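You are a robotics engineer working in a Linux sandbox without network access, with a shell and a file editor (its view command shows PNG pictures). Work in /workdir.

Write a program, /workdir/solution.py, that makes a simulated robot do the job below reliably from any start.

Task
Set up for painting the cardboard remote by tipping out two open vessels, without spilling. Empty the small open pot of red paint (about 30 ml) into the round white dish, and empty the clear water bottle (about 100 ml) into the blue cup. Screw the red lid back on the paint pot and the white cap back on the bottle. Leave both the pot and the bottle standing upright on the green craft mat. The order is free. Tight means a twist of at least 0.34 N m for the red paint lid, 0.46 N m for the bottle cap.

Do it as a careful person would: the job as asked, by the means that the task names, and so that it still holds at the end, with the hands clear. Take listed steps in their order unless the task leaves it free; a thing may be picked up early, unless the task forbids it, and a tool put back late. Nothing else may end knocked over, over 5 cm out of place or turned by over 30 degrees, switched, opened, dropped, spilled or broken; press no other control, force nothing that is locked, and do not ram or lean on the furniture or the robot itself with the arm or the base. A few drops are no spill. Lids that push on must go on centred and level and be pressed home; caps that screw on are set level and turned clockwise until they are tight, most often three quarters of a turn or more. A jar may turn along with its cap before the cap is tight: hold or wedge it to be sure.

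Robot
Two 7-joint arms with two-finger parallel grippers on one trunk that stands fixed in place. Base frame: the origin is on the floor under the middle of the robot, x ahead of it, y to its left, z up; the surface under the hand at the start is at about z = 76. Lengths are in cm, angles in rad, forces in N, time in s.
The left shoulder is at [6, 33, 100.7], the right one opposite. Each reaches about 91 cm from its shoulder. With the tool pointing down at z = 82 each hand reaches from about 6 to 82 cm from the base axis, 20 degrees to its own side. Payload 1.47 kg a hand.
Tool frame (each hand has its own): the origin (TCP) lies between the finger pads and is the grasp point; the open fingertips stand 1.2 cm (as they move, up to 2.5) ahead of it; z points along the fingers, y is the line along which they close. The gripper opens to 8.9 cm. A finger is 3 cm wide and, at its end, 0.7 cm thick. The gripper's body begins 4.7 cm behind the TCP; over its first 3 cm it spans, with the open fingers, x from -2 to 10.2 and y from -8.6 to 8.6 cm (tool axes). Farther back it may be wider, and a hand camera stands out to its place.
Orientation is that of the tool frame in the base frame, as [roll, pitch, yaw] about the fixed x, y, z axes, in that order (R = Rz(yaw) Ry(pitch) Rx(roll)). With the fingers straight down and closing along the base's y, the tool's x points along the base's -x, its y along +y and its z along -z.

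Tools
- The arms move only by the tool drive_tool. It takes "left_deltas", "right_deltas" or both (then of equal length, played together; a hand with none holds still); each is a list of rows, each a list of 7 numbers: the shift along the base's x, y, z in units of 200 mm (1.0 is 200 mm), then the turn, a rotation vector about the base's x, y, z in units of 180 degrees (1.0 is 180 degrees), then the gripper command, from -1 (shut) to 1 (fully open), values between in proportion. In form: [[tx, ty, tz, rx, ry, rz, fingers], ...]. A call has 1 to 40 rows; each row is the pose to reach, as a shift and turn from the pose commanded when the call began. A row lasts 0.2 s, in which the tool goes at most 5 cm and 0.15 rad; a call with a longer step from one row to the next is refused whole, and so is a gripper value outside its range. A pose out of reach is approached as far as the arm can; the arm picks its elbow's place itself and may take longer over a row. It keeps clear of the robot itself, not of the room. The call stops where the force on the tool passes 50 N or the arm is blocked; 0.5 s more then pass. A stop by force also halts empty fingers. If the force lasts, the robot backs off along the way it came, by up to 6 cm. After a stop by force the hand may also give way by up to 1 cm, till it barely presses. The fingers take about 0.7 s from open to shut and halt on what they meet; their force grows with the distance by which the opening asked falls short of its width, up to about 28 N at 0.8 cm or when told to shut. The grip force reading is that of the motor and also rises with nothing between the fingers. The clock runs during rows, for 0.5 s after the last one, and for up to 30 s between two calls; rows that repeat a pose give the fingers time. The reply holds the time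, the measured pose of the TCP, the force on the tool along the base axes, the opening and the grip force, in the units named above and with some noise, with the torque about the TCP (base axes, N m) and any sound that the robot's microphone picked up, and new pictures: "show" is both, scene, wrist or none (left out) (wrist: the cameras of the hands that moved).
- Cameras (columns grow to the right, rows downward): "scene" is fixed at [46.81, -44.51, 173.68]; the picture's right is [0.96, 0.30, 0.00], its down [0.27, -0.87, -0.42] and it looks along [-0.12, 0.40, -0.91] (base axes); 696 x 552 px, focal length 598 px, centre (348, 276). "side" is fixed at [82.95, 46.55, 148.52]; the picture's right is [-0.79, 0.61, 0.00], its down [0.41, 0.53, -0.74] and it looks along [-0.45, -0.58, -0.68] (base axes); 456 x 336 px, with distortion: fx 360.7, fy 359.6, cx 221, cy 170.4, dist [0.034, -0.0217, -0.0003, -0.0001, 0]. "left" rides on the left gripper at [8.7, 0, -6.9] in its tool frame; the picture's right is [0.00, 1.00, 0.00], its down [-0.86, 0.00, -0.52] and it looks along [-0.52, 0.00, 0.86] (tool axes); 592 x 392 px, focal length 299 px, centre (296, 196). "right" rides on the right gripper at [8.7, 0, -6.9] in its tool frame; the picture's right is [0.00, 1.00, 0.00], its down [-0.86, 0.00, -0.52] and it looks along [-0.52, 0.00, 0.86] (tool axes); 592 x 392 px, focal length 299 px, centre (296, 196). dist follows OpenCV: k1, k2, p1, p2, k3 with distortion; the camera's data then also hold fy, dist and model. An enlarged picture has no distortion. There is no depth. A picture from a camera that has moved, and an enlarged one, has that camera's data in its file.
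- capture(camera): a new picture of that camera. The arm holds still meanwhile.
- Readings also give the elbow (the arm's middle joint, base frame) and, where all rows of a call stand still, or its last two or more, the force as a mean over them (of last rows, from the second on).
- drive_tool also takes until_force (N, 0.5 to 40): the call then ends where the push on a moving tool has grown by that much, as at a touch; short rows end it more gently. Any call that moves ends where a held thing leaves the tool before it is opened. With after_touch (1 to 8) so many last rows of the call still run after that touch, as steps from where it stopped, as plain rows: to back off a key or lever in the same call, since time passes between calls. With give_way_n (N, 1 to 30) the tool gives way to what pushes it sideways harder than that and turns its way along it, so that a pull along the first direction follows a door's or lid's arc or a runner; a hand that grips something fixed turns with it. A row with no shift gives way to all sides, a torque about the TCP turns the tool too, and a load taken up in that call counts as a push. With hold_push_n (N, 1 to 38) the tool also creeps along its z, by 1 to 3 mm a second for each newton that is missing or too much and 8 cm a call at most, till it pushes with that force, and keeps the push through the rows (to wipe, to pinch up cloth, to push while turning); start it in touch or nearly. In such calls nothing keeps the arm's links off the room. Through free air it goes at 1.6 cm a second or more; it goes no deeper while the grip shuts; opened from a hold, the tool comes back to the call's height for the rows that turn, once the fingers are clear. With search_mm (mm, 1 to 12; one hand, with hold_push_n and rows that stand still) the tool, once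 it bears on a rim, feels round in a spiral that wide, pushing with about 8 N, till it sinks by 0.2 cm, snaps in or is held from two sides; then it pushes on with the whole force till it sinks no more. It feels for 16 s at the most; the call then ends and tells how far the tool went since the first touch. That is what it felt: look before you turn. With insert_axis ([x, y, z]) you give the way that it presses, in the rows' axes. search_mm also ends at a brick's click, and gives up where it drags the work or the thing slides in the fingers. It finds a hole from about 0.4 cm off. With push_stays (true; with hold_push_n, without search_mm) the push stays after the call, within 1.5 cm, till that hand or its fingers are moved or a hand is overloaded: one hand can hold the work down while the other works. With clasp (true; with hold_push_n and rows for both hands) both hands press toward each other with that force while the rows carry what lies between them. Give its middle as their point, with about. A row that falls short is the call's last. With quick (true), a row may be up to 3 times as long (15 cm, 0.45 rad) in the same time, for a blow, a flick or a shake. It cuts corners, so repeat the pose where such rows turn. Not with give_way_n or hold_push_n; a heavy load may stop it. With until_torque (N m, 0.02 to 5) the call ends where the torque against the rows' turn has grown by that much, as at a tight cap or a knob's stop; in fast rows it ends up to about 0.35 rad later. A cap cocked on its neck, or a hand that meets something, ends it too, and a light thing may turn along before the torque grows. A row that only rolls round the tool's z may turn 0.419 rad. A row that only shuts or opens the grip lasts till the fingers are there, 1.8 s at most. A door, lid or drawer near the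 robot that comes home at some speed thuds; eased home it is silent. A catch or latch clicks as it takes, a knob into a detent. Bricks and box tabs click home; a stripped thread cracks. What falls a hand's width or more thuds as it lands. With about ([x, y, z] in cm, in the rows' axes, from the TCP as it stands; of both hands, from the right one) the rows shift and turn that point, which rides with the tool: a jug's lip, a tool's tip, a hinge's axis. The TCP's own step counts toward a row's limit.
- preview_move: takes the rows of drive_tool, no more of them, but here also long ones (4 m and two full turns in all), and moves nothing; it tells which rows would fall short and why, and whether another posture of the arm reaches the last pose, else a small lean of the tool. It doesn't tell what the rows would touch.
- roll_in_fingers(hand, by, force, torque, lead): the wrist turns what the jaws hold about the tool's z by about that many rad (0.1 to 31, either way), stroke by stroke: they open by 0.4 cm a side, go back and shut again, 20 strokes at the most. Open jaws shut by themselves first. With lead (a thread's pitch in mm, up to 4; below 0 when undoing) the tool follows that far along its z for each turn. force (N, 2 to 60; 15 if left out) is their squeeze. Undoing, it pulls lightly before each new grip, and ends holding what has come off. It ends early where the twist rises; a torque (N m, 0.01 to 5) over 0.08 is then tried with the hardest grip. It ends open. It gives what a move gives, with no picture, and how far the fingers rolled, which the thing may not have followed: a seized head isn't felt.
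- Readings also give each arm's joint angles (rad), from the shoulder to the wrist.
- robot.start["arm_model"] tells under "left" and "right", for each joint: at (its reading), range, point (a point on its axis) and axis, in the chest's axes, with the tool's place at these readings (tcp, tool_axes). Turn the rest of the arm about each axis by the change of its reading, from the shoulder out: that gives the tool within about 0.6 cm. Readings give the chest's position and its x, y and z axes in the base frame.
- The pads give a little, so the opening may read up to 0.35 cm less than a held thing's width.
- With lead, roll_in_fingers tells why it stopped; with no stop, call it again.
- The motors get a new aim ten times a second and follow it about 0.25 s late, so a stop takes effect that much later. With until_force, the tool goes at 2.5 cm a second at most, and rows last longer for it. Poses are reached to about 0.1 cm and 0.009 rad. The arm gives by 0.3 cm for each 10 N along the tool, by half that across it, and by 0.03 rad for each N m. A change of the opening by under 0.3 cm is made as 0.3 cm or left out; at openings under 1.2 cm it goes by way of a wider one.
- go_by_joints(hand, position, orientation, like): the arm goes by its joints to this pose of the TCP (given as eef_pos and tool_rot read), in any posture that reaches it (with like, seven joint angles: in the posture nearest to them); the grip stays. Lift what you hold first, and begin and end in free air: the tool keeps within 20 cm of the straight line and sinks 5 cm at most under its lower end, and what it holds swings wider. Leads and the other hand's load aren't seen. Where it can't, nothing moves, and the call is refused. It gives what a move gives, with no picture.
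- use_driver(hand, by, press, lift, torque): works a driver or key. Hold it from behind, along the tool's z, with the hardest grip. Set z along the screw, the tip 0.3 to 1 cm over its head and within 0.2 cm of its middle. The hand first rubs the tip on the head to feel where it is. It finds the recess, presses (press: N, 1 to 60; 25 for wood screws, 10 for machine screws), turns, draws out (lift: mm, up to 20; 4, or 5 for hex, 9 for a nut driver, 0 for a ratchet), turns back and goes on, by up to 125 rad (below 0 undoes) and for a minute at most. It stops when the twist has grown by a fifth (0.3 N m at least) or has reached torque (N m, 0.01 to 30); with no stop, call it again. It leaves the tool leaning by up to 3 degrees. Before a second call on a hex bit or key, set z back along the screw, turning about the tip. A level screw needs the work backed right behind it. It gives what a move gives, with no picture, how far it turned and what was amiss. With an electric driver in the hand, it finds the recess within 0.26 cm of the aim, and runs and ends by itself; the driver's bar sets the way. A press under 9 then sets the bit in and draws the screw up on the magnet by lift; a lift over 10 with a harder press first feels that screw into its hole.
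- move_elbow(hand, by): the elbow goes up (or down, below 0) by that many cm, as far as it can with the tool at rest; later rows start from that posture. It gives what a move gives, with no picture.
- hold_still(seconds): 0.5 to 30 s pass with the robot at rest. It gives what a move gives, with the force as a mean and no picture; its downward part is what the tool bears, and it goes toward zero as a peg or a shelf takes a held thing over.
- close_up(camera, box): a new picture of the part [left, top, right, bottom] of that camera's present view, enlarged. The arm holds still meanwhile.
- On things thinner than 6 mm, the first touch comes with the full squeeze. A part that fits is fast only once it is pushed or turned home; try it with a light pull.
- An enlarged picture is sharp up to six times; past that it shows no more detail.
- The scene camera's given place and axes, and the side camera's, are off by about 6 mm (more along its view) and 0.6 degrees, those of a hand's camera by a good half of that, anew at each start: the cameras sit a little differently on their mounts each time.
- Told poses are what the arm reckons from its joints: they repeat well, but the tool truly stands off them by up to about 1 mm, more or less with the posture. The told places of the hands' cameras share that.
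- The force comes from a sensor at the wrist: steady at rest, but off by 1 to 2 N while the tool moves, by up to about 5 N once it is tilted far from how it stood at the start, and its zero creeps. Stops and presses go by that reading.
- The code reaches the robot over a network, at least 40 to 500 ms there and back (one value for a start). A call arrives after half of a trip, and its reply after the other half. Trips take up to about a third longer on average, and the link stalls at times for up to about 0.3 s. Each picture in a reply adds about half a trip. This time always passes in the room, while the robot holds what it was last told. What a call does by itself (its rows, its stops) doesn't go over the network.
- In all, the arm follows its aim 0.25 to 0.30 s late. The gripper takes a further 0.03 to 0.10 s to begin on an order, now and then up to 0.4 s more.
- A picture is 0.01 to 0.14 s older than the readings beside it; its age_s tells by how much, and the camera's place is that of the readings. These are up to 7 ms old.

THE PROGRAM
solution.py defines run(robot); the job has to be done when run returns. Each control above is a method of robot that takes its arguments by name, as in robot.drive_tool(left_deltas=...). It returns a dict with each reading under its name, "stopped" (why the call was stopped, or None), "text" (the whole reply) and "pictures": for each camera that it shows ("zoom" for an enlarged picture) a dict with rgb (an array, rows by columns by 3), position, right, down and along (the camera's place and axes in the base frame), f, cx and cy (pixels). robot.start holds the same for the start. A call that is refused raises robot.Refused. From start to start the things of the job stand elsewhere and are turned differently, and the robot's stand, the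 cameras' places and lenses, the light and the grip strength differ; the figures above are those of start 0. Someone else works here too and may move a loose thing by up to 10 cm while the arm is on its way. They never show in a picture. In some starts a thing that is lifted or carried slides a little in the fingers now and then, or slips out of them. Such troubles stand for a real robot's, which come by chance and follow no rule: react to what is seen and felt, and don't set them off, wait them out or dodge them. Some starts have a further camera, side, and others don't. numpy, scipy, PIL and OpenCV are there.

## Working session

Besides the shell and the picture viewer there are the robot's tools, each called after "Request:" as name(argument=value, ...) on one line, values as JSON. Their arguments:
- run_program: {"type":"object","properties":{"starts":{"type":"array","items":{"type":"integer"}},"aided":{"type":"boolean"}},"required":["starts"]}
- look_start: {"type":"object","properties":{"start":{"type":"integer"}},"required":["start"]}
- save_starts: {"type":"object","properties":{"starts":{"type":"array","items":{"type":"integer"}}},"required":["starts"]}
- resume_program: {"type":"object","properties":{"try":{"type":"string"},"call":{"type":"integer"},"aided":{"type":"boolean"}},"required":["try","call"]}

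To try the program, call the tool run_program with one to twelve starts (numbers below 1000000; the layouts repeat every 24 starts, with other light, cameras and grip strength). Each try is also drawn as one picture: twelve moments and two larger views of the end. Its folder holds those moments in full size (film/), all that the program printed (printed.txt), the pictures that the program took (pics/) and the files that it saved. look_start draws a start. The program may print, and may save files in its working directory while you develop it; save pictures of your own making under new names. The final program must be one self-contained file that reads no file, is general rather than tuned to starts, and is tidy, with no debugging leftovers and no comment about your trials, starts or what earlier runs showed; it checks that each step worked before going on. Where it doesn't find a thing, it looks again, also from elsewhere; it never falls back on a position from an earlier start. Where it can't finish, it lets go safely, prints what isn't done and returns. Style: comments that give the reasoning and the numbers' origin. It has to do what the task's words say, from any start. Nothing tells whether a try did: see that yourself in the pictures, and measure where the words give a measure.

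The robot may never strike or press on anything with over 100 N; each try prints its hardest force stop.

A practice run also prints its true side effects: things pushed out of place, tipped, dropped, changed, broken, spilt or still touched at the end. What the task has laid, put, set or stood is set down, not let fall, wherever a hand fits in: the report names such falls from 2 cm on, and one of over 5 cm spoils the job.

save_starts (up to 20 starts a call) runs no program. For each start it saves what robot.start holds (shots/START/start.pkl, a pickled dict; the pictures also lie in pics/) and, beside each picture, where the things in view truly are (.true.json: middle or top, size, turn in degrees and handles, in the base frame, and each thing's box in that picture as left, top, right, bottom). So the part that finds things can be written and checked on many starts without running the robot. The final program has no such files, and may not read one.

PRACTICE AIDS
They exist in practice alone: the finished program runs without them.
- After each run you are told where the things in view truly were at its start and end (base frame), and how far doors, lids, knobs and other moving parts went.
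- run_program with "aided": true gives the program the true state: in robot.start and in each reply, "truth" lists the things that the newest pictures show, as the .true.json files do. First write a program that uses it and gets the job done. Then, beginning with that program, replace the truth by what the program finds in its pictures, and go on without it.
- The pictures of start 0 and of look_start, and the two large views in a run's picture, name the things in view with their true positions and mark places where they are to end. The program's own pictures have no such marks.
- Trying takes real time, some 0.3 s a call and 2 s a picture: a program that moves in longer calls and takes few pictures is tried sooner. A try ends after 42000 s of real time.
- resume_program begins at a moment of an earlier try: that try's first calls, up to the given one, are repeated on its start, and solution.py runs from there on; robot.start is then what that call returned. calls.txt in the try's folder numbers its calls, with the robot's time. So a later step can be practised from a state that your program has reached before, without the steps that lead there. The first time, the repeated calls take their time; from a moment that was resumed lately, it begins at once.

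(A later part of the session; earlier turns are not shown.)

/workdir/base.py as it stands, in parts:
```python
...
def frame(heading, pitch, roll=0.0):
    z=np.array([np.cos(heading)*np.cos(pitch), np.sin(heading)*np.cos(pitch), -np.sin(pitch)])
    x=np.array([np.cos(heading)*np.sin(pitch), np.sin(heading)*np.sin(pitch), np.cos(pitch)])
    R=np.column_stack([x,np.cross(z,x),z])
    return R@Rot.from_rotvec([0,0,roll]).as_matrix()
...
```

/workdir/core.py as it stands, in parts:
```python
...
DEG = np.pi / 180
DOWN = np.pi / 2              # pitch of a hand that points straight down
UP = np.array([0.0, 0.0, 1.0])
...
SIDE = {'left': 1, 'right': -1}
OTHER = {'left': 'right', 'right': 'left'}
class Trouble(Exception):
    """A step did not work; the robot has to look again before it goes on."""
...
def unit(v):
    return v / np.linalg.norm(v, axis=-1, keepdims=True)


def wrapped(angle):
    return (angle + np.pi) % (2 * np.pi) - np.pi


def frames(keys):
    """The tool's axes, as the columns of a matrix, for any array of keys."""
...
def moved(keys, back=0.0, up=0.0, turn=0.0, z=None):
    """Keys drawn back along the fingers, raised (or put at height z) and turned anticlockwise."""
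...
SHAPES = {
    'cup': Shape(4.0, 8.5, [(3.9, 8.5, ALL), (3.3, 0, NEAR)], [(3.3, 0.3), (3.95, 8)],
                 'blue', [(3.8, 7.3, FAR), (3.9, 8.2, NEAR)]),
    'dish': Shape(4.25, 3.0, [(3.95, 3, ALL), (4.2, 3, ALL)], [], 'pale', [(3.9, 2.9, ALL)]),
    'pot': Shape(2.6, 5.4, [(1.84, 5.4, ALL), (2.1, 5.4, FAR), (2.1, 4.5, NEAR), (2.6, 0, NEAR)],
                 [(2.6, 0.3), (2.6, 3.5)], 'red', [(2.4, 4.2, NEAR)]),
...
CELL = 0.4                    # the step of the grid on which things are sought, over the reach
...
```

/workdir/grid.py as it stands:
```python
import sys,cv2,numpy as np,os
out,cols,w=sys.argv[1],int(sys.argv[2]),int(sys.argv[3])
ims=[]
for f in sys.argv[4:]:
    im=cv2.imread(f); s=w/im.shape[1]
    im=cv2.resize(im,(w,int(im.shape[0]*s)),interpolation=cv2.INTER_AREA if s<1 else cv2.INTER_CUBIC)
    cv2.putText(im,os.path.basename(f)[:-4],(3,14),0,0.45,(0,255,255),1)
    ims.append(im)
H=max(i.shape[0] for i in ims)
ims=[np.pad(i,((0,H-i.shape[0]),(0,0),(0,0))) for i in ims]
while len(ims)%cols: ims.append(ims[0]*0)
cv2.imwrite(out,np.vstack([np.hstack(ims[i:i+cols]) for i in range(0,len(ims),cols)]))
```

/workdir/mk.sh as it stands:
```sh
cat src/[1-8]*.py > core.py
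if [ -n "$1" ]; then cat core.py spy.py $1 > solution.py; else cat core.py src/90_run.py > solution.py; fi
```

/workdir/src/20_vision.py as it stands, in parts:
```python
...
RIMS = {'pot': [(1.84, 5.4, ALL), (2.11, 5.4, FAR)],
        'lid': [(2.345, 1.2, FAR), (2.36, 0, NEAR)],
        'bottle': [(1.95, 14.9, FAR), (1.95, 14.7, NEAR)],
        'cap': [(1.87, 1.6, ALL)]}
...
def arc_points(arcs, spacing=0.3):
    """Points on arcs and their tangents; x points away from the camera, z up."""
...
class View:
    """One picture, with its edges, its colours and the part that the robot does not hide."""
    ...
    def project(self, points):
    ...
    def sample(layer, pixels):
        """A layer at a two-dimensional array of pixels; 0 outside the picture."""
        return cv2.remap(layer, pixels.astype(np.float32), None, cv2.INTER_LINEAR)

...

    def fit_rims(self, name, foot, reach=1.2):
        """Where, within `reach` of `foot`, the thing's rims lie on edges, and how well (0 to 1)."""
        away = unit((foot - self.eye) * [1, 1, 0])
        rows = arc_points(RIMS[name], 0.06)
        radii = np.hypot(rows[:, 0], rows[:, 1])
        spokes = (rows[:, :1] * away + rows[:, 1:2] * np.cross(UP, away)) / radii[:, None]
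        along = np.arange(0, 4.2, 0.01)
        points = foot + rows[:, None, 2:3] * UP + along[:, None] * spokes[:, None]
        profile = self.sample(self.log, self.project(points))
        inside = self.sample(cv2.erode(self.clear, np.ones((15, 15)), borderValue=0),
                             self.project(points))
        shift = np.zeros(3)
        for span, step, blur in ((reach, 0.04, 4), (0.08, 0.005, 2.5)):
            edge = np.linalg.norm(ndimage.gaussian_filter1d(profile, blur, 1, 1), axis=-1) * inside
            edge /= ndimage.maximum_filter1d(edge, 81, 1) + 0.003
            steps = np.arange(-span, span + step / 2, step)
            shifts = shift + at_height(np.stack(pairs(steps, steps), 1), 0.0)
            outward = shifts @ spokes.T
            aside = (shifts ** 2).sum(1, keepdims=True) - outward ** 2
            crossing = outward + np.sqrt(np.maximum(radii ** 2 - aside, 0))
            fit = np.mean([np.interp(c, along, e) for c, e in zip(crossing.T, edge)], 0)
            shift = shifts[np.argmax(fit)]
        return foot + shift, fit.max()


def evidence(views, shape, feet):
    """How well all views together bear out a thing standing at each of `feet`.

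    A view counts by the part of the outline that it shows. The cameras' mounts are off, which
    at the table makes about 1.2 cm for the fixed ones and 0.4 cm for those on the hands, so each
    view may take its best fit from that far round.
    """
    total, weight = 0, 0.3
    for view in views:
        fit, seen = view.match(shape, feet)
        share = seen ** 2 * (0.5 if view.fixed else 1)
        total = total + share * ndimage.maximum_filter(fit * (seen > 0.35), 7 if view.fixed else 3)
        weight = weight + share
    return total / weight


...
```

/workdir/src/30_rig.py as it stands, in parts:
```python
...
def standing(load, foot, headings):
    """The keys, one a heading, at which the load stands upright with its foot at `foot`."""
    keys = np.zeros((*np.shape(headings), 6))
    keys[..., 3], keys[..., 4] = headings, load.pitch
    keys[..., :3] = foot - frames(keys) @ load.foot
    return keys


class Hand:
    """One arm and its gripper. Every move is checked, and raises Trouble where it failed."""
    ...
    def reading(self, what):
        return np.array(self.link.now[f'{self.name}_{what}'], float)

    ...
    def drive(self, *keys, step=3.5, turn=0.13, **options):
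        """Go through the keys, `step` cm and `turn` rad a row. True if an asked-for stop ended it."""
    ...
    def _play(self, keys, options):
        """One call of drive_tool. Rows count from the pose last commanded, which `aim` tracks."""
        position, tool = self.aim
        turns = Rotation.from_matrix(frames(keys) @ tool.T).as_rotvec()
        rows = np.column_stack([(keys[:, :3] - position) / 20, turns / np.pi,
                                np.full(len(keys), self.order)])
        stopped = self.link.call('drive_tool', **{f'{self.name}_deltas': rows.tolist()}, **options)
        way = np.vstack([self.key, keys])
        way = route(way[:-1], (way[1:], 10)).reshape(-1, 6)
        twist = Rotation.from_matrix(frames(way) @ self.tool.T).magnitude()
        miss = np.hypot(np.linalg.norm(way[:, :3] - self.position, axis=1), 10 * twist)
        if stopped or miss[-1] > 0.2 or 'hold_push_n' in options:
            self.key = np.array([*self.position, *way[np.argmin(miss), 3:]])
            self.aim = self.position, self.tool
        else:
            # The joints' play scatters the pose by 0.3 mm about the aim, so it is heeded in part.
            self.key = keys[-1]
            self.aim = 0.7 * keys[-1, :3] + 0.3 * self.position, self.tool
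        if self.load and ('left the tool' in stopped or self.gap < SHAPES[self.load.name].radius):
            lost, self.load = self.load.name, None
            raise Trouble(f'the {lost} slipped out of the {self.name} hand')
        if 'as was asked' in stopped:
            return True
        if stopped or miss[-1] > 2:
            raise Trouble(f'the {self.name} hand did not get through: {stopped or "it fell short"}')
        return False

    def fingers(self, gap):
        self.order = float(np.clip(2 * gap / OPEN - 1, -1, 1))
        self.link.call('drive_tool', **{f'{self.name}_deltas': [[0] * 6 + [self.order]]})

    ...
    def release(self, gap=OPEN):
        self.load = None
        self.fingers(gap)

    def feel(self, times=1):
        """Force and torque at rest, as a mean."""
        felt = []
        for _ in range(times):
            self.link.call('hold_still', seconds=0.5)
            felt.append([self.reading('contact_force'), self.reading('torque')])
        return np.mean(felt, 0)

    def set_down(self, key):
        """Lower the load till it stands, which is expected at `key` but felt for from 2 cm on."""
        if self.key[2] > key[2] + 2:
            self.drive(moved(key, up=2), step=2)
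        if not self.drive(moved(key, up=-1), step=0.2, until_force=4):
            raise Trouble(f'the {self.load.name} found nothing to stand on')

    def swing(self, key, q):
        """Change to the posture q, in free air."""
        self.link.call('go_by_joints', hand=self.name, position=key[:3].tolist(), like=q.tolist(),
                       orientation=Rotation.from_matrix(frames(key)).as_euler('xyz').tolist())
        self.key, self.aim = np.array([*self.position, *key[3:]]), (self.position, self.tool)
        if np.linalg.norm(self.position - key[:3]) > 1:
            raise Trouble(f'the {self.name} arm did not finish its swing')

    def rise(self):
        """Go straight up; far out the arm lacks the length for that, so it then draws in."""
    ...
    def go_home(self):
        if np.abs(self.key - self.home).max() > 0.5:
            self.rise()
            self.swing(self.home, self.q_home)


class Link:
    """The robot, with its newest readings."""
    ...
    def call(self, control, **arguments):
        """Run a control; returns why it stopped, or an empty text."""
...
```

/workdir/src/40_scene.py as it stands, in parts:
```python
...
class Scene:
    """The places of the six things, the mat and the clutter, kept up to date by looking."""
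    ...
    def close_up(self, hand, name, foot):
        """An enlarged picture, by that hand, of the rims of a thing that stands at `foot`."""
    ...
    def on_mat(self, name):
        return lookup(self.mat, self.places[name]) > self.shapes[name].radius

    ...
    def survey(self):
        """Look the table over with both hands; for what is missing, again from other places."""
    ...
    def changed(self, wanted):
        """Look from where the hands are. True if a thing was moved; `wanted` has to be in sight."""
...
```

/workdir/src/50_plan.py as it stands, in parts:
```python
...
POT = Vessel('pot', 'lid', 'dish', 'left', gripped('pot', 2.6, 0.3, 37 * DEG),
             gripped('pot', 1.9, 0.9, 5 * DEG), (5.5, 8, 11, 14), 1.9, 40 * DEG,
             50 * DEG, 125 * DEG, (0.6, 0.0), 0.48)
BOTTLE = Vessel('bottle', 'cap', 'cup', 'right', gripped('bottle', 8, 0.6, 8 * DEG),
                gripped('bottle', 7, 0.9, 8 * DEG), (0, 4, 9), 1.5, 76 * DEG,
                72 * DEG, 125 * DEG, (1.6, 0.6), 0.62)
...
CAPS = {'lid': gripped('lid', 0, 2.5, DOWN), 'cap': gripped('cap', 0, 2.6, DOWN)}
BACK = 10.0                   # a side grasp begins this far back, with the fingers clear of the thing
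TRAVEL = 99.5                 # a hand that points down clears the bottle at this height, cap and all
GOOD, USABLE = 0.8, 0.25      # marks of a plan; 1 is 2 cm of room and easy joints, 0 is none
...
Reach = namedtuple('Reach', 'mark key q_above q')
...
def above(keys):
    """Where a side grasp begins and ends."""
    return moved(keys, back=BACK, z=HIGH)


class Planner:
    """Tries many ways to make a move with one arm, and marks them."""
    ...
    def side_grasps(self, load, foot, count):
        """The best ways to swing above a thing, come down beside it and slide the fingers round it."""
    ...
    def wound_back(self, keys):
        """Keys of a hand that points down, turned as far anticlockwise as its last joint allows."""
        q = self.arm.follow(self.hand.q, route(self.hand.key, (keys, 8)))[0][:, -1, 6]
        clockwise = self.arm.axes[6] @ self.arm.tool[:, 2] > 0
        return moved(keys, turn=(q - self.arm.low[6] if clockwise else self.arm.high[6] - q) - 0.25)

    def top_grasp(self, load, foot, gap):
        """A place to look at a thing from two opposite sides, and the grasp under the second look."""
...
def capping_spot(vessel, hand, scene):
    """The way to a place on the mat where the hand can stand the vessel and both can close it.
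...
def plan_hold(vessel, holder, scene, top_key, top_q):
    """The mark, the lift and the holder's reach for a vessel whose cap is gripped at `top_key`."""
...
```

```bash
cd /workdir && cat > src/60_job.py <<'E'
# ---------------------------------------------------------------------------------------------
# The job

LEAD = 0.3 / (2 * np.pi)      # how far a cap sinks for each rad


class Job:
    def __init__(self, robot):
        self.link = Link(robot)
        self.hands = {name: Hand(self.link, name) for name in SIDE}
        self.scene = Scene(self.link, self.hands)
        self.emptied, self.capped, self.tight = set(), set(), set()
        self.mishaps = {'pot': 0, 'bottle': 0}

    def work(self):
        """Every round begins with empty hands and a fresh survey, the last one only to check."""
        for hand in self.hands.values():
            hand.drive(moved(hand.key, z=HIGH), np.array([*hand.home[:3], *hand.key[3:]]))
        for _ in range(10):
            vessel = None
            try:
                self.clear_hands()
                self.scene.survey()
                if not self.undone():
                    return
                for vessel in sorted((POT, BOTTLE), key=lambda v: self.mishaps[v.name] // 2):
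                    self.finish(vessel)
            except Trouble as trouble:
                print(f'Looking again: {trouble}.')
                if vessel:
                    self.mishaps[vessel.name] += 1

    def undone(self):
        return [f'the {name} is not {state}' for name in self.mishaps for state, done in (
            ('emptied', name in self.emptied), ('closed tight', name in self.tight),
            ('upright on the mat', name in self.scene.places and self.scene.on_mat(name))) if not done]

    def finish(self, vessel):
        for name in (vessel.name, vessel.cap, vessel.receiver):
            if name in self.scene.shapes and name not in self.scene.places:
                raise Trouble(f'the {name} was not found')
        top = self.hands[vessel.side]
        if vessel.name not in self.emptied or not self.scene.on_mat(vessel.name):
            self.take_from_side(top, vessel)
            if vessel.name not in self.emptied:
                self.pour(top, vessel)
            self.stand_on_mat(top, vessel)
        if vessel.name not in self.capped:
            self.take_from_above(top, CAPS[vessel.cap], vessel.cap)
            self.put_cap_on(top, vessel)
        if vessel.name not in self.tight:
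            self.tighten(top, vessel)

    def clear_hands(self):
        """Set down what is still held and draw both hands back, level ones first."""
        for hand in sorted(self.hands.values(), key=lambda h: h.key[4]):
            if hand.load:
                raise NotImplementedError
            if hand.key[2] < TRAVEL and hand.key[4] < 60 * DEG:
                hand.release()
                hand.drive(moved(hand.key, back=BACK), step=2)
            hand.go_home()
            if hand.order < 1:
                hand.release()

    # -- pouring

    def take_from_side(self, hand, vessel):
        scene, load = self.scene, vessel.grip
        for _ in range(4):
            reaches = Planner(hand, scene, vessel.name).side_grasps(load, scene.foot(vessel.name), 24)
            mark, reach = reaches[0].mark, reaches[0]
            if vessel.name not in self.emptied:
                mark, reach, _, _ = Planner(hand, scene, vessel.name, vessel.receiver).pour(vessel, load, reaches)
            if mark < USABLE:
                raise Trouble(f'there is no way to take the {vessel.name} from the side')
            hand.swing(above(reach.key), reach.q_above)
            if scene.changed(vessel.name):
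                continue
            hand.drive(moved(reach.key, back=BACK))
            if scene.changed(vessel.name):
                hand.rise()
                continue
            key = standing(load, scene.foot(vessel.name), reach.key[3])
            hand.drive(moved(key, back=BACK - 2), key, step=1.5)
            hand.grasp(load)
            return
        raise Trouble(f'the {vessel.name} does not stay in place')

    def pour(self, hand, vessel):
        scene = self.scene
        self.sight_load(hand)
        for _ in range(4):
            here = Reach(1, hand.key, hand.q, hand.q)
            mark, _, carry, tipping = Planner(hand, scene, vessel.receiver).pour(vessel, hand.load, [here])
            if mark < 0:
                raise Trouble(f'there is no way to tip the {vessel.name} over the {vessel.receiver}')
            hand.drive(*carry, step=2, turn=0.08)
            if not scene.changed(vessel.receiver):
                break
        else:
            raise Trouble(f'the {vessel.receiver} does not stay in place')
        self.sight_load(hand)
        full = hand.feel(2)[0][2]
        dry = int(len(tipping) * vessel.flows / vessel.tilt)
        hand.drive(*tipping[:dry], step=1.5, turn=0.1)
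        hand.drive(*tipping[dry:], step=1, turn=0.025)
        self.link.call('hold_still', seconds=4)
        scene.view(hand.name)
        hand.drive(*tipping[::-1], step=2)
        print('weight', full, hand.feel(2)[0][2])
        self.sight_load(hand)
        self.emptied.add(vessel.name)

    def sight_load(self, hand):
        """Where the hand's camera sees the foot of what it holds upright, in the tool frame."""
        load = hand.load
        foot = hand.position + hand.tool @ load.foot
        view = self.scene.close_up(hand, load.name, foot)
        seen, fit = view.fit_rims(load.name, foot)
        print('in hand', load.name, (seen - hand.position) @ hand.tool - load.foot, fit)
        return (seen - hand.position) @ hand.tool

    def stand_on_mat(self, hand, vessel):
        path = capping_spot(vessel, hand, self.scene)
        hand.drive(*path[:10], step=2.5, turn=0.1)
        hand.set_down(path[-1])
        self.scene.put(vessel.name, hand.position + hand.tool @ hand.load.foot)
        hand.release()
        hand.drive(moved(hand.key, back=BACK, up=0.2), step=2)
        hand.go_home()

    # -- closing

    def take_from_above(self, hand, load, name, height=0.0):
        """Grip a thing, or what sits on it at that height, centred to a few tenths of a millimetre."""
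        scene, gap = self.scene, 2 * SHAPES[load.name].radius + 1.6
        for _ in range(4):
            planner = Planner(hand, scene, name)
            mark, first, second, grasp = planner.top_grasp(load, scene.foot(name) + height * UP, gap)
            if mark < 0:
                raise Trouble(f'there is no way to take the {load.name} from above')
            hand.fingers(gap)
            hand.drive(moved(hand.key, z=max(hand.key[2], TRAVEL)), moved(first, z=TRAVEL), first)
            if scene.changed(name):
                continue
            foot = self.sight_twice(hand, load.name, scene.foot(name) + height * UP, second)
            if foot is None:
                continue
            grasp = standing(load, foot, grasp[3])
            hand.drive(moved(grasp, up=3.5))
            if hand.drive(grasp, step=0.5, until_force=6):
                raise Trouble(f'the fingers met something on the way to the {load.name}')
            # The fingers centre the thing between them; across them it stays where it was seen.
            hand.grasp(load._replace(foot=(foot - hand.position) @ hand.tool * [1, 0, 1]))
            return
        raise Trouble(f'the {load.name} could not be made out from close by')

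    def sight_twice(self, hand, name, foot, opposite):
        """A thing's foot as seen from here and half a turn on, which cancels the camera's error."""
        first, fit = self.scene.close_up(hand, name, foot).fit_rims(name, foot)
        hand.drive(opposite)
        second, other_fit = self.scene.close_up(hand, name, foot).fit_rims(name, foot)
        print('sight', name, foot, first, second, fit, other_fit)
        if min(fit, other_fit) > 0.35 and np.linalg.norm(first - second) < 1.8:
            return (first + second) / 2
        return None

    def put_cap_on(self, hand, vessel):
        """Set the cap on the standing vessel and screw it down till the vessel turns along."""
        scene, mouth = self.scene, SHAPES[vessel.name].height * UP
        self.sight_load(hand)
        for _ in range(4):
            # From 9.5 cm on, the camera sees the whole rim past the cap in the fingers.
            foot = scene.foot(vessel.name)
            look = moved(standing(hand.load, foot, hand.key[3]), z=foot[2] + RIMS[vessel.name][0][1] + 9.5)
            planner = Planner(hand, scene)
            _, paths = planner.carry(hand.q, hand.key, hand.load, look[None, None])
            hand.drive(*paths[0], step=2.5)
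            wound = planner.wound_back(look)
            hand.drive(moved(wound, turn=-np.pi))
            if scene.changed(vessel.name):
                continue
            foot = self.sight_twice(hand, vessel.name, foot, wound)
            self.sight_load(hand)
            if foot is not None and self.seat(hand, foot + mouth):
                break
            hand.drive(moved(hand.key, z=look[2]), step=1)
        else:
            raise Trouble(f'the {vessel.cap} does not go onto the {vessel.name}')
        hand.drive(moved(hand.key, turn=-320 * DEG), hold_push_n=8, until_torque=0.2)
        hand.drive(moved(hand.key, up=0.035 * max(hand.reading('contact_force')[2], 0)))
        print('snug', (foot + mouth)[2] + hand.load.foot[2] - hand.position[2], hand.reading('contact_force'))
        self.capped.add(vessel.name)
        del scene.shapes[vessel.cap], scene.places[vessel.cap]
        scene.shapes[vessel.name] = SHAPES['shut ' + vessel.name]
        scene.put(vessel.name, hand.position)

    def seat(self, hand, mouth):
        """Get the cap over the neck, with half a millimetre of play. True if it went down on it.

        Rubbing or turning on the rim would tip the light vessel, so the cap only touches it. If
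        it lands there, one side of its skirt is dipped in beside the neck and drawn against it,
        which centres the two, and then the cap is levelled.
        """
        def key(aside, height, tilt):
            load = hand.load._replace(pitch=DOWN - tilt * DEG)
            return standing(load, mouth + height * UP - aside * toward, heading)

        def sinks():
            hand.drive(key(0, -1.6, 0), step=0.1, until_force=2.5)
            print('depth', key(0, 0, 0)[2] - hand.position[2])
            return key(0, 0, 0)[2] - hand.position[2] > 0.3

        heading, toward = hand.key[3], frames(hand.key)[:, 0]
        hand.drive(key(0, 0.6, 0), step=1.5)
        if sinks():
            return True
        mouth = mouth + (hand.position[2] - key(0, 0, 0)[2]) * UP
        hand.drive(key(0, 0.5, 0), key(0.3, 0.5, 8), step=0.3, turn=0.05)
        if hand.drive(key(0.3, 0.12, 8), key(-0.1, 0.12, 8), key(-0.1, -0.02, 5), key(-0.04, -0.16, 0),
                      step=0.07, turn=0.02, until_force=3):
            hand.drive(moved(hand.key, up=0.6), key(0, 0.6, 0), step=0.3, turn=0.05)
            return False
        return sinks()

    def tighten(self, top, vessel):
        """Twist the cap tight against the other hand, which holds the vessel."""
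        scene, holder = self.scene, self.hands[OTHER[top.name]]
        mark, lift, reach = plan_hold(vessel, holder, scene, top.key, top.q)
        if mark < 0:
            raise Trouble(f'there is no way to hold the {vessel.name}')
        # Strokes stay within 30 degrees of where the capping hand's narrow side faces the holder.
        limit = Planner(top, scene).wound_back(top.key)[3]
        facing = limit - 2.8 + wrapped(reach.key[3] - limit + 2.8)
        first, last = min(facing + 30 * DEG, limit + 0.15), max(facing - 30 * DEG, limit - 5.75)
        self.regrip(top, first)
        rest = top.key
        top.drive(moved(rest, up=lift), step=1.5)
        holder.swing(above(reach.key), reach.q_above)
        holder.drive(moved(reach.key, back=BACK))
        holder.drive(reach.key, step=1.5)
        holder.grasp(vessel.hold)
        slack = top.feel()[1][2]
        for _ in range(60):
            twist = top.feel()[1][2] - slack
            print('twist', twist, top.key[3], top.position[2], top.reading('contact_force'), holder.reading('torque')[2])
            if twist >= vessel.twist:
                break
            angle = top.key[3] - last
            if angle < 0.03:
                self.regrip(top, first)
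                continue
            if twist > 0.1:                  # once the cap bears, the twist grows by 2 N m a rad
                angle = min(angle, (vessel.twist - twist) / 2 + 0.015)
            top.drive(moved(top.key, turn=-angle, up=-LEAD * angle), turn=0.05, until_torque=0.2)
        else:
            raise Trouble(f'the {vessel.cap} does not get tight')
        self.tight.add(vessel.name)
        holder.release()
        holder.drive(moved(holder.key, back=BACK), step=2)
        top.set_down(moved(top.key, z=rest[2]))
        top.release(top.gap + 1.6)
        holder.go_home()
        top.go_home()
        top.release()

    @staticmethod
    def regrip(hand, heading):
        load = hand.load
        hand.release(hand.gap + 1)
        hand.drive(moved(hand.key, turn=heading - hand.key[3]))
        hand.grasp(load)


E
cat > src/90_run.py <<'E'
def run(robot):
    job = Job(robot)
    job.work()
    print('Not done: ' + '; '.join(job.undone()) + '.' if job.undone() else 'All done.')
E
cat > spy.py <<'E'
import sys,time
np.set_printoptions(precision=2,suppress=True,linewidth=220)
NAMES={'pot':'red paint pot','lid':'red paint lid','dish':'mixing dish','bottle':'water bottle','cap':'bottle cap','cup':'brush water cup','mat':'green craft mat'}
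LOG=open('log.txt','w'); N=[0]; T0=time.time()
def print(*a):
    LOG.write('#%d '%N[0]+' '.join(('%.2f'%x if isinstance(x,(float,np.floating)) else str(x)) for x in a)+'\n'); LOG.flush()
class Spy:
    def __init__(s,r):
        s.r=r; s.start=r.start; s.Refused=r.Refused; s.prev={}; s.T={}; s.note(r.start)
    def note(s,rep):
        for t in rep.get('truth',[]):
            k=[k for k in NAMES if NAMES[k]==t['name'] and 'centre' in t]
            if not k: continue
            k=k[0]; s.T[k]=t; c=np.array(t['centre']); st=('world',c,t['tilt'])
            for h in ('left','right'):
                p,R=np.array(rep[h+'_eef_pos']),Rotation.from_euler('xyz',rep[h+'_tool_rot']).as_matrix()
                if rep[h+'_grasp_force']>10 and np.linalg.norm(c-p)<3.5: st=(h,R.T@(c-p),t['tilt'])
            o=s.prev.get(k)
            if o is None or o[0]!=st[0] or np.linalg.norm(o[1]-st[1])>.25:
                if o is not None: print('   true',k,o[0],o[1],'->',st[0],st[1],'tilt',st[2],'yaw',t['yaw'])
                s.prev[k]=st
    def __getattr__(s,name):
        def f(**k):
            rep=getattr(s.r,name)(**k); N[0]+=1
            if 'left_eef_pos' in rep: s.note(rep)
            if rep['stopped'] and 'as was asked' not in rep['stopped']: print('   STOP',rep['stopped'])
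            for l in rep['text'].splitlines():
                if 'sound' in l or 'hear' in l: print('  ',l)
            return rep
        return f
def watch(cls,name,show):
    f=getattr(cls,name)
    def g(self,*a,**k):
        r=f(self,*a,**k); show(self,r,*a); return r
    setattr(cls,name,g)
def errs(sc):
    T=sc.link.robot.T
    return ' '.join('%s %.1f'%(k,np.linalg.norm(p-T[k]['centre'][:2])) if k in T else '%s %s'%(k,p.round(1)) for k,p in sc.places.items())
watch(Scene,'survey',lambda s,r:print('survey',errs(s),'mat area',int((s.mat>0).sum()*CELL**2),'real',int(time.time()-T0)))
watch(Scene,'changed',lambda s,r,w:print('changed',w,r,errs(s)) if r or s.link.robot.T else 0)
watch(Planner,'pour',lambda s,r,*a:print('plan pour',r[0],'heads',r[1].key[3]/DEG,r[3][0,3]/DEG))
watch(Planner,'top_grasp',lambda s,r,*a:print('plan top',r[0],r[1]))
E
cat > dbg.py <<'E'
def run(robot):
    job=Job(Spy(robot))
    job.work(); print('undone',job.undone(),'real',int(time.time()-T0))
E
sed -i 's/q = self.arm.follow(self.hand.q, route(self.hand.key, (keys, 8)))\[0\]\[:, -1, 6\]/q = self.arm.follow(self.hand.q, route(self.hand.key, (keys, 8)))[0][0, -1, 6]/' src/50_plan.py
sh mk.sh dbg.py; python -c "import core"
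```

```text
(no output)
```

Request:
run_program(starts=[25], aided=true)

```text
start 25: the program crashed; ended at 231 s after 96 calls; force stops 0; side effects: red paint is still touched; red paint/cap is still touched; picture: runs/017_start25/film.png
truly, at the start (base frame, cm): red paint pot middle [50.7, -3.0, 78.7], turned -67.0 degrees; mixing dish middle [49.7, 27.8, 77.5], turned 11.0 degrees; green craft mat top [70.3, 0.2, 76.3], turned -93.0 degrees; water bottle middle [42.4, -26.3, 84.4], turned -148.0 degrees; brush water cup middle [35.1, 5.0, 80.3], turned -88.0 degrees; red paint lid middle [38.6, 16.7, 76.6], turned -93.0 degrees; bottle cap middle [59.7, -24.3, 76.8], turned -93.0 degrees
truly, at the end (base frame, cm): red paint pot middle [64.1, 10.4, 84.5], turned -95.0 degrees; mixing dish middle [49.7, 27.8, 77.5], turned 11.0 degrees; green craft mat top [70.3, 0.2, 76.3], turned -93.0 degrees; water bottle middle [42.4, -26.3, 84.4], turned -148.0 degrees; brush water cup middle [35.1, 5.0, 80.3], turned -88.0 degrees; red paint lid middle [64.1, 10.4, 87.0], turned -118.0 degrees; green craft mat middle [70.3, 0.2, 76.1], turned -94.0 degrees; card offcut middle [65.5, 21.8, 76.5], turned 37.0 degrees; card offcut middle [69.6, 21.4, 76.5], turned -23.0 degrees; scrap tray middle [68.9, 23.8, 77.5], turned -93.0 degrees; card offcut middle [72.7, 23.1, 76.5], turned 122.0 degrees; card offcut middle [67.8, 25.0, 76.5], turned -113.0 degrees; card offcut middle [64.6, 26.0, 76.5], turned -68.0 degrees; card offcut middle [71.2, 26.1, 76.5], turned 7.0 degrees; pencil middle [84.6, 5.6, 76.4], turned -91.0 degrees; sanding block middle [83.4, 24.1, 77.5], turned -88.0 degrees
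Traceback (most recent call last):
  File "solution.py", line 1281, in run
    job.work(); print('undone',job.undone(),'real',int(time.time()-T0))
    ~~~~~~~~^^
  File "solution.py", line 983, in work
    self.clear_hands()
    ~~~~~~~~~~~~~~~~^^
  File "solution.py", line 1019, in clear_hands
    raise NotImplementedError
NotImplementedError
```

```bash
cd /workdir; cat $(ls -d runs/* | tail -1)/log.txt
```

```text
#18 survey lid 0.3 bottle 0.3 cup 0.3 dish 0.3 pot 0.3 cap 0.3 mat area 704 real 78
#18 plan pour 0.94 heads -100.00 -100.00
#23 changed pot False lid 0.2 bottle 0.1 cup 0.2 dish 0.3 pot 0.3 cap 0.2
#28 changed pot False lid 0.2 bottle 0.2 cup 0.2 dish 0.3 pot 0.2 cap 0.2
#30    true pot world [50.7 -3.  78.7] -> left [-0.02  0.05  0.12] tilt 0 yaw -68.00
#31 in hand pot [-0.15  0.09 -0.2 ] 0.33
#31 plan pour 0.94 heads -100.00 -100.00
#36 changed dish False lid 0.2 bottle 0.2 cup 0.2 dish 0.3 pot 33.6 cap 0.2
#37 in hand pot [-0.14  0.12 -0.18] 0.40
#48 weight -1.05 -0.30
#49 in hand pot [-0.15  0.08 -0.2 ] 0.37
#53    true pot left [-0.02  0.05  0.12] -> world [63.9 10.1 79. ] tilt 0 yaw -18.00
#56 plan top 0.95 [38.48 16.85 83.5   0.26  1.57  0.  ]
#62 changed lid False lid 0.2 bottle 0.2 cup 0.2 dish 0.3 pot 0.2 cap 0.2
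#65 sight lid [38.5  16.82 76.  ] [38.55 16.69 76.  ] [38.63 16.61 76.  ] 0.50 0.50
#68    true lid world [38.6 16.7 76.6] -> left [0.04 0.04 1.89] tilt 0 yaw -93.00
#69 in hand lid [ 0.12 -0.04  0.  ] 0.43
#75 changed pot False lid 26.3 bottle 0.2 cup 0.1 dish 0.2 pot 0.1 cap 0.3
#78 sight pot [64.01  9.99 76.3 ] [63.85 10.3  76.3 ] [63.99  9.94 76.3 ] 0.40 0.52
#79 in hand lid [-0.12  0.02  0.  ] 0.52
#81 depth 0.54
#83    true pot world [63.9 10.1 79. ] -> world [64.2 10.3 79. ] tilt 0 yaw -94.00
#84 snug 0.85 [ 2.2 -0.5  3.8]
#85    true lid left [0.04 0.04 1.89] -> world [64.1 10.3 81.5] tilt 0 yaw -112.00
#88    true lid world [64.1 10.3 81.5] -> left [ 0.08 -0.04  1.87] tilt 1 yaw -112.00
#89    true pot world [64.2 10.3 79. ] -> world [64.1 10.4 84.5] tilt 1 yaw -94.00
#93    true pot world [64.1 10.4 84.5] -> right [ 0.81 -0.01  0.99] tilt 1 yaw -94.00
#93    true lid left [ 0.08 -0.04  1.87] -> right [ 3.29 -0.03  0.68] tilt 1 yaw -112.00
#95 twist 0.00 2.27 88.85 [ 0.2 -0.2 -0.2] 0.07
#96    STOP stopped in row 3 (left hand): the torque grew by the amount asked; the commanded pose is now the measured one
#96 Looking again: the left hand did not get through: stopped in row 3 (left hand): the torque grew by the amount asked; the commanded pose is now the measured one.
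```

```bash
cd /workdir && wc -l src/*; R=runs/017_start25; ls -l --time-style=+%T $R/pics/*.png | awk '{print $6,$7}' | sed 's#runs/.*/##' | tr '\n' ' '; python grid.py tmp/g.png 5 340 $R/pics/*zoom.png $R/pics/044_left.png 2>&1 | tail -1
```

```text
  178 src/10_head.py
  208 src/20_vision.py
  172 src/30_rig.py
  167 src/40_scene.py
  236 src/50_plan.py
  275 src/60_job.py
    4 src/90_run.py
 1240 total
00:00:00 000_left.png 00:00:00 000_right.png 00:00:00 000_scene.png 00:00:00 000_side.png 00:00:00 008_left.png 00:00:00 010_left.png 00:00:00 014_right.png 00:00:00 016_right.png 00:00:00 019_scene.png 00:00:00 020_right.png 00:00:00 021_left.png 00:00:00 022_side.png 00:00:00 025_scene.png 00:00:00 026_right.png 00:00:00 027_left.png 00:00:00 028_side.png 00:00:00 031_scene.png 00:00:00 032_right.png 00:00:00 033_left.png 00:00:00 034_side.png 00:00:00 038_zoom.png 00:00:00 041_scene.png 00:00:00 042_right.png 00:00:00 043_left.png 00:00:00 044_side.png 00:00:00 045_zoom.png 00:00:00 057_left.png 00:00:00 062_zoom.png 00:00:00 075_scene.png 00:00:00 076_right.png 00:00:00 077_left.png 00:00:00 078_side.png 00:00:00 079_zoom.png 00:00:00 082_zoom.png 00:00:00 086_zoom.png 00:00:00 090_scene.png 00:00:00 091_right.png 00:00:00 092_left.png 00:00:00 093_side.png 00:00:00 094_zoom.png 00:00:00 097_zoom.png 00:00:00 098_zoom.png AttributeError: 'NoneType' object has no attribute 'shape'
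```

```bash
cd /workdir && R=runs/017_start25; python grid.py tmp/g.png 5 340 $R/pics/*zoom.png $R/pics/057_left.png
```

```text
(no output)
```

View /workdir/tmp/g.png

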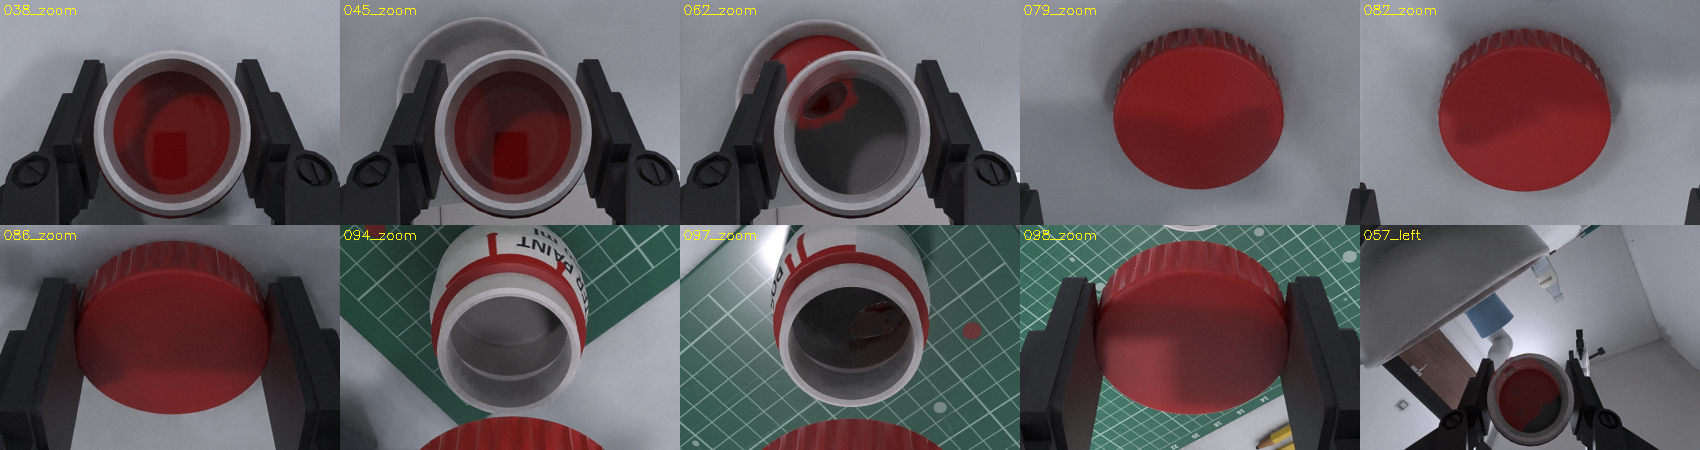

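```bash
cd /workdir && python - <<'E'
s=open('src/20_vision.py').read()
a=s.index("    def fit_rims("); b=s.index("def evidence(")
s=s[:a]+'''    def fit_rims(self, name, foot, reach=1.2, growth=0.08):
        """Lay a thing's rims on the edges, within `reach` of `foot` and `growth` of their size.

        Returns the foot, the apparent size (over 1: nearer than thought) and the fit (0 to 1).
        """
        away = unit((foot - self.eye) * [1, 1, 0])
        rows = arc_points(RIMS[name], 0.07)
        radii = np.hypot(rows[:, 0], rows[:, 1])
        spokes = (rows[:, :1] * away + rows[:, 1:2] * np.cross(UP, away)) / radii[:, None]
        along = np.arange(0, 4.4, 0.01)
        pixels = self.project(foot + rows[:, None, 2:3] * UP + along[:, None] * spokes[:, None])
        profile = self.sample(self.log, pixels)
        inside = self.sample(cv2.erode(self.clear, np.ones((15, 15)), borderValue=0), pixels)
        best = np.array([0.0, 0.0, 1.0])
        for span, scales, step, blur in ((reach, growth, 0.05, 4), (0.07, 0.025, 0.007, 2.5)):
            edge = np.linalg.norm(ndimage.gaussian_filter1d(profile, blur, 1, 1), axis=-1) * inside
            edge /= ndimage.maximum_filter1d(edge, 41, 1) + 0.004
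            steps = np.arange(-span, span + step / 2, step)
            tries = best + np.stack(np.meshgrid(steps, steps, np.arange(-scales, scales, step / 2)),
                                    -1).reshape(-1, 3)
            fit = 0
            for spoke, radius, strength in zip(spokes, radii, edge):
                outward, aside = tries[:, :2] @ spoke[:2], tries[:, :2] @ [-spoke[1], spoke[0]]
                crossing = outward + np.sqrt(np.maximum((radius * tries[:, 2]) ** 2 - aside ** 2, 0))
                fit = fit + np.interp(crossing, along, strength) / len(rows)
            best = tries[np.argmax(fit)]
        return foot + best * [1, 1, 0], best[2], fit.max()


'''+s[b:]
open('src/20_vision.py','w').write(s)
s=open('src/30_rig.py').read()
s=s.replace("if 'as was asked' in stopped:","if 'asked' in stopped:")
open('src/30_rig.py','w').write(s)
E
sh mk.sh; python - <<'E'
from core import *; from vt import load; import time
R='runs/017_start25/pics/'
def tool(pic):
    d,a=pic['down'],pic['along']; x=-.857*d-.516*a; z=-.516*d+.857*a; T=np.c_[x,pic['right'],z]
    return pic['position']-T@[8.7,0,-6.9],T
for f,n,ft in (('038','pot',POT.grip.foot),('045','pot',POT.grip.foot),('062','pot',POT.grip.foot),('079','lid',[38.5,16.82,76]),('082','lid',[38.5,16.82,76]),('086','lid',[0,0,2.5]),('098','lid',[0,0,2.5]),('094','pot',[64,10,76.3]),('097','pot',[64,10,76.3])):
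    pic=load(R+f+'_zoom'); p,T=tool(pic); ft=np.array(ft,float); loc=ft[2]<50; t=time.time()
    c,s,q=View(pic).fit_rims(n,p+T@ft if loc else ft); print(f,n,(c-p)@T-ft if loc else c,round(s,3),round(q,2),round(time.time()-t,2))
E
```

```text
038 pot [0.005 0.02  0.01 ] 0.966 0.88 0.08
045 pot [0.013 0.054 0.02 ] 0.966 0.9 0.06
062 pot [-0.008  0.016 -0.008] 0.966 0.82 0.06
079 lid [38.464 16.677 76.   ] 0.973 0.87 0.04
082 lid [38.693 16.649 76.   ] 0.973 0.89 0.04
086 lid [ 0.195 -0.005  0.002] 0.955 0.86 0.04
098 lid [ 0.202 -0.007  0.001] 0.959 0.82 0.04
094 pot [63.843 10.264 76.3  ] 0.98 0.83 0.07
097 pot [64.029  9.928 76.3  ] 0.98 0.94 0.07
```

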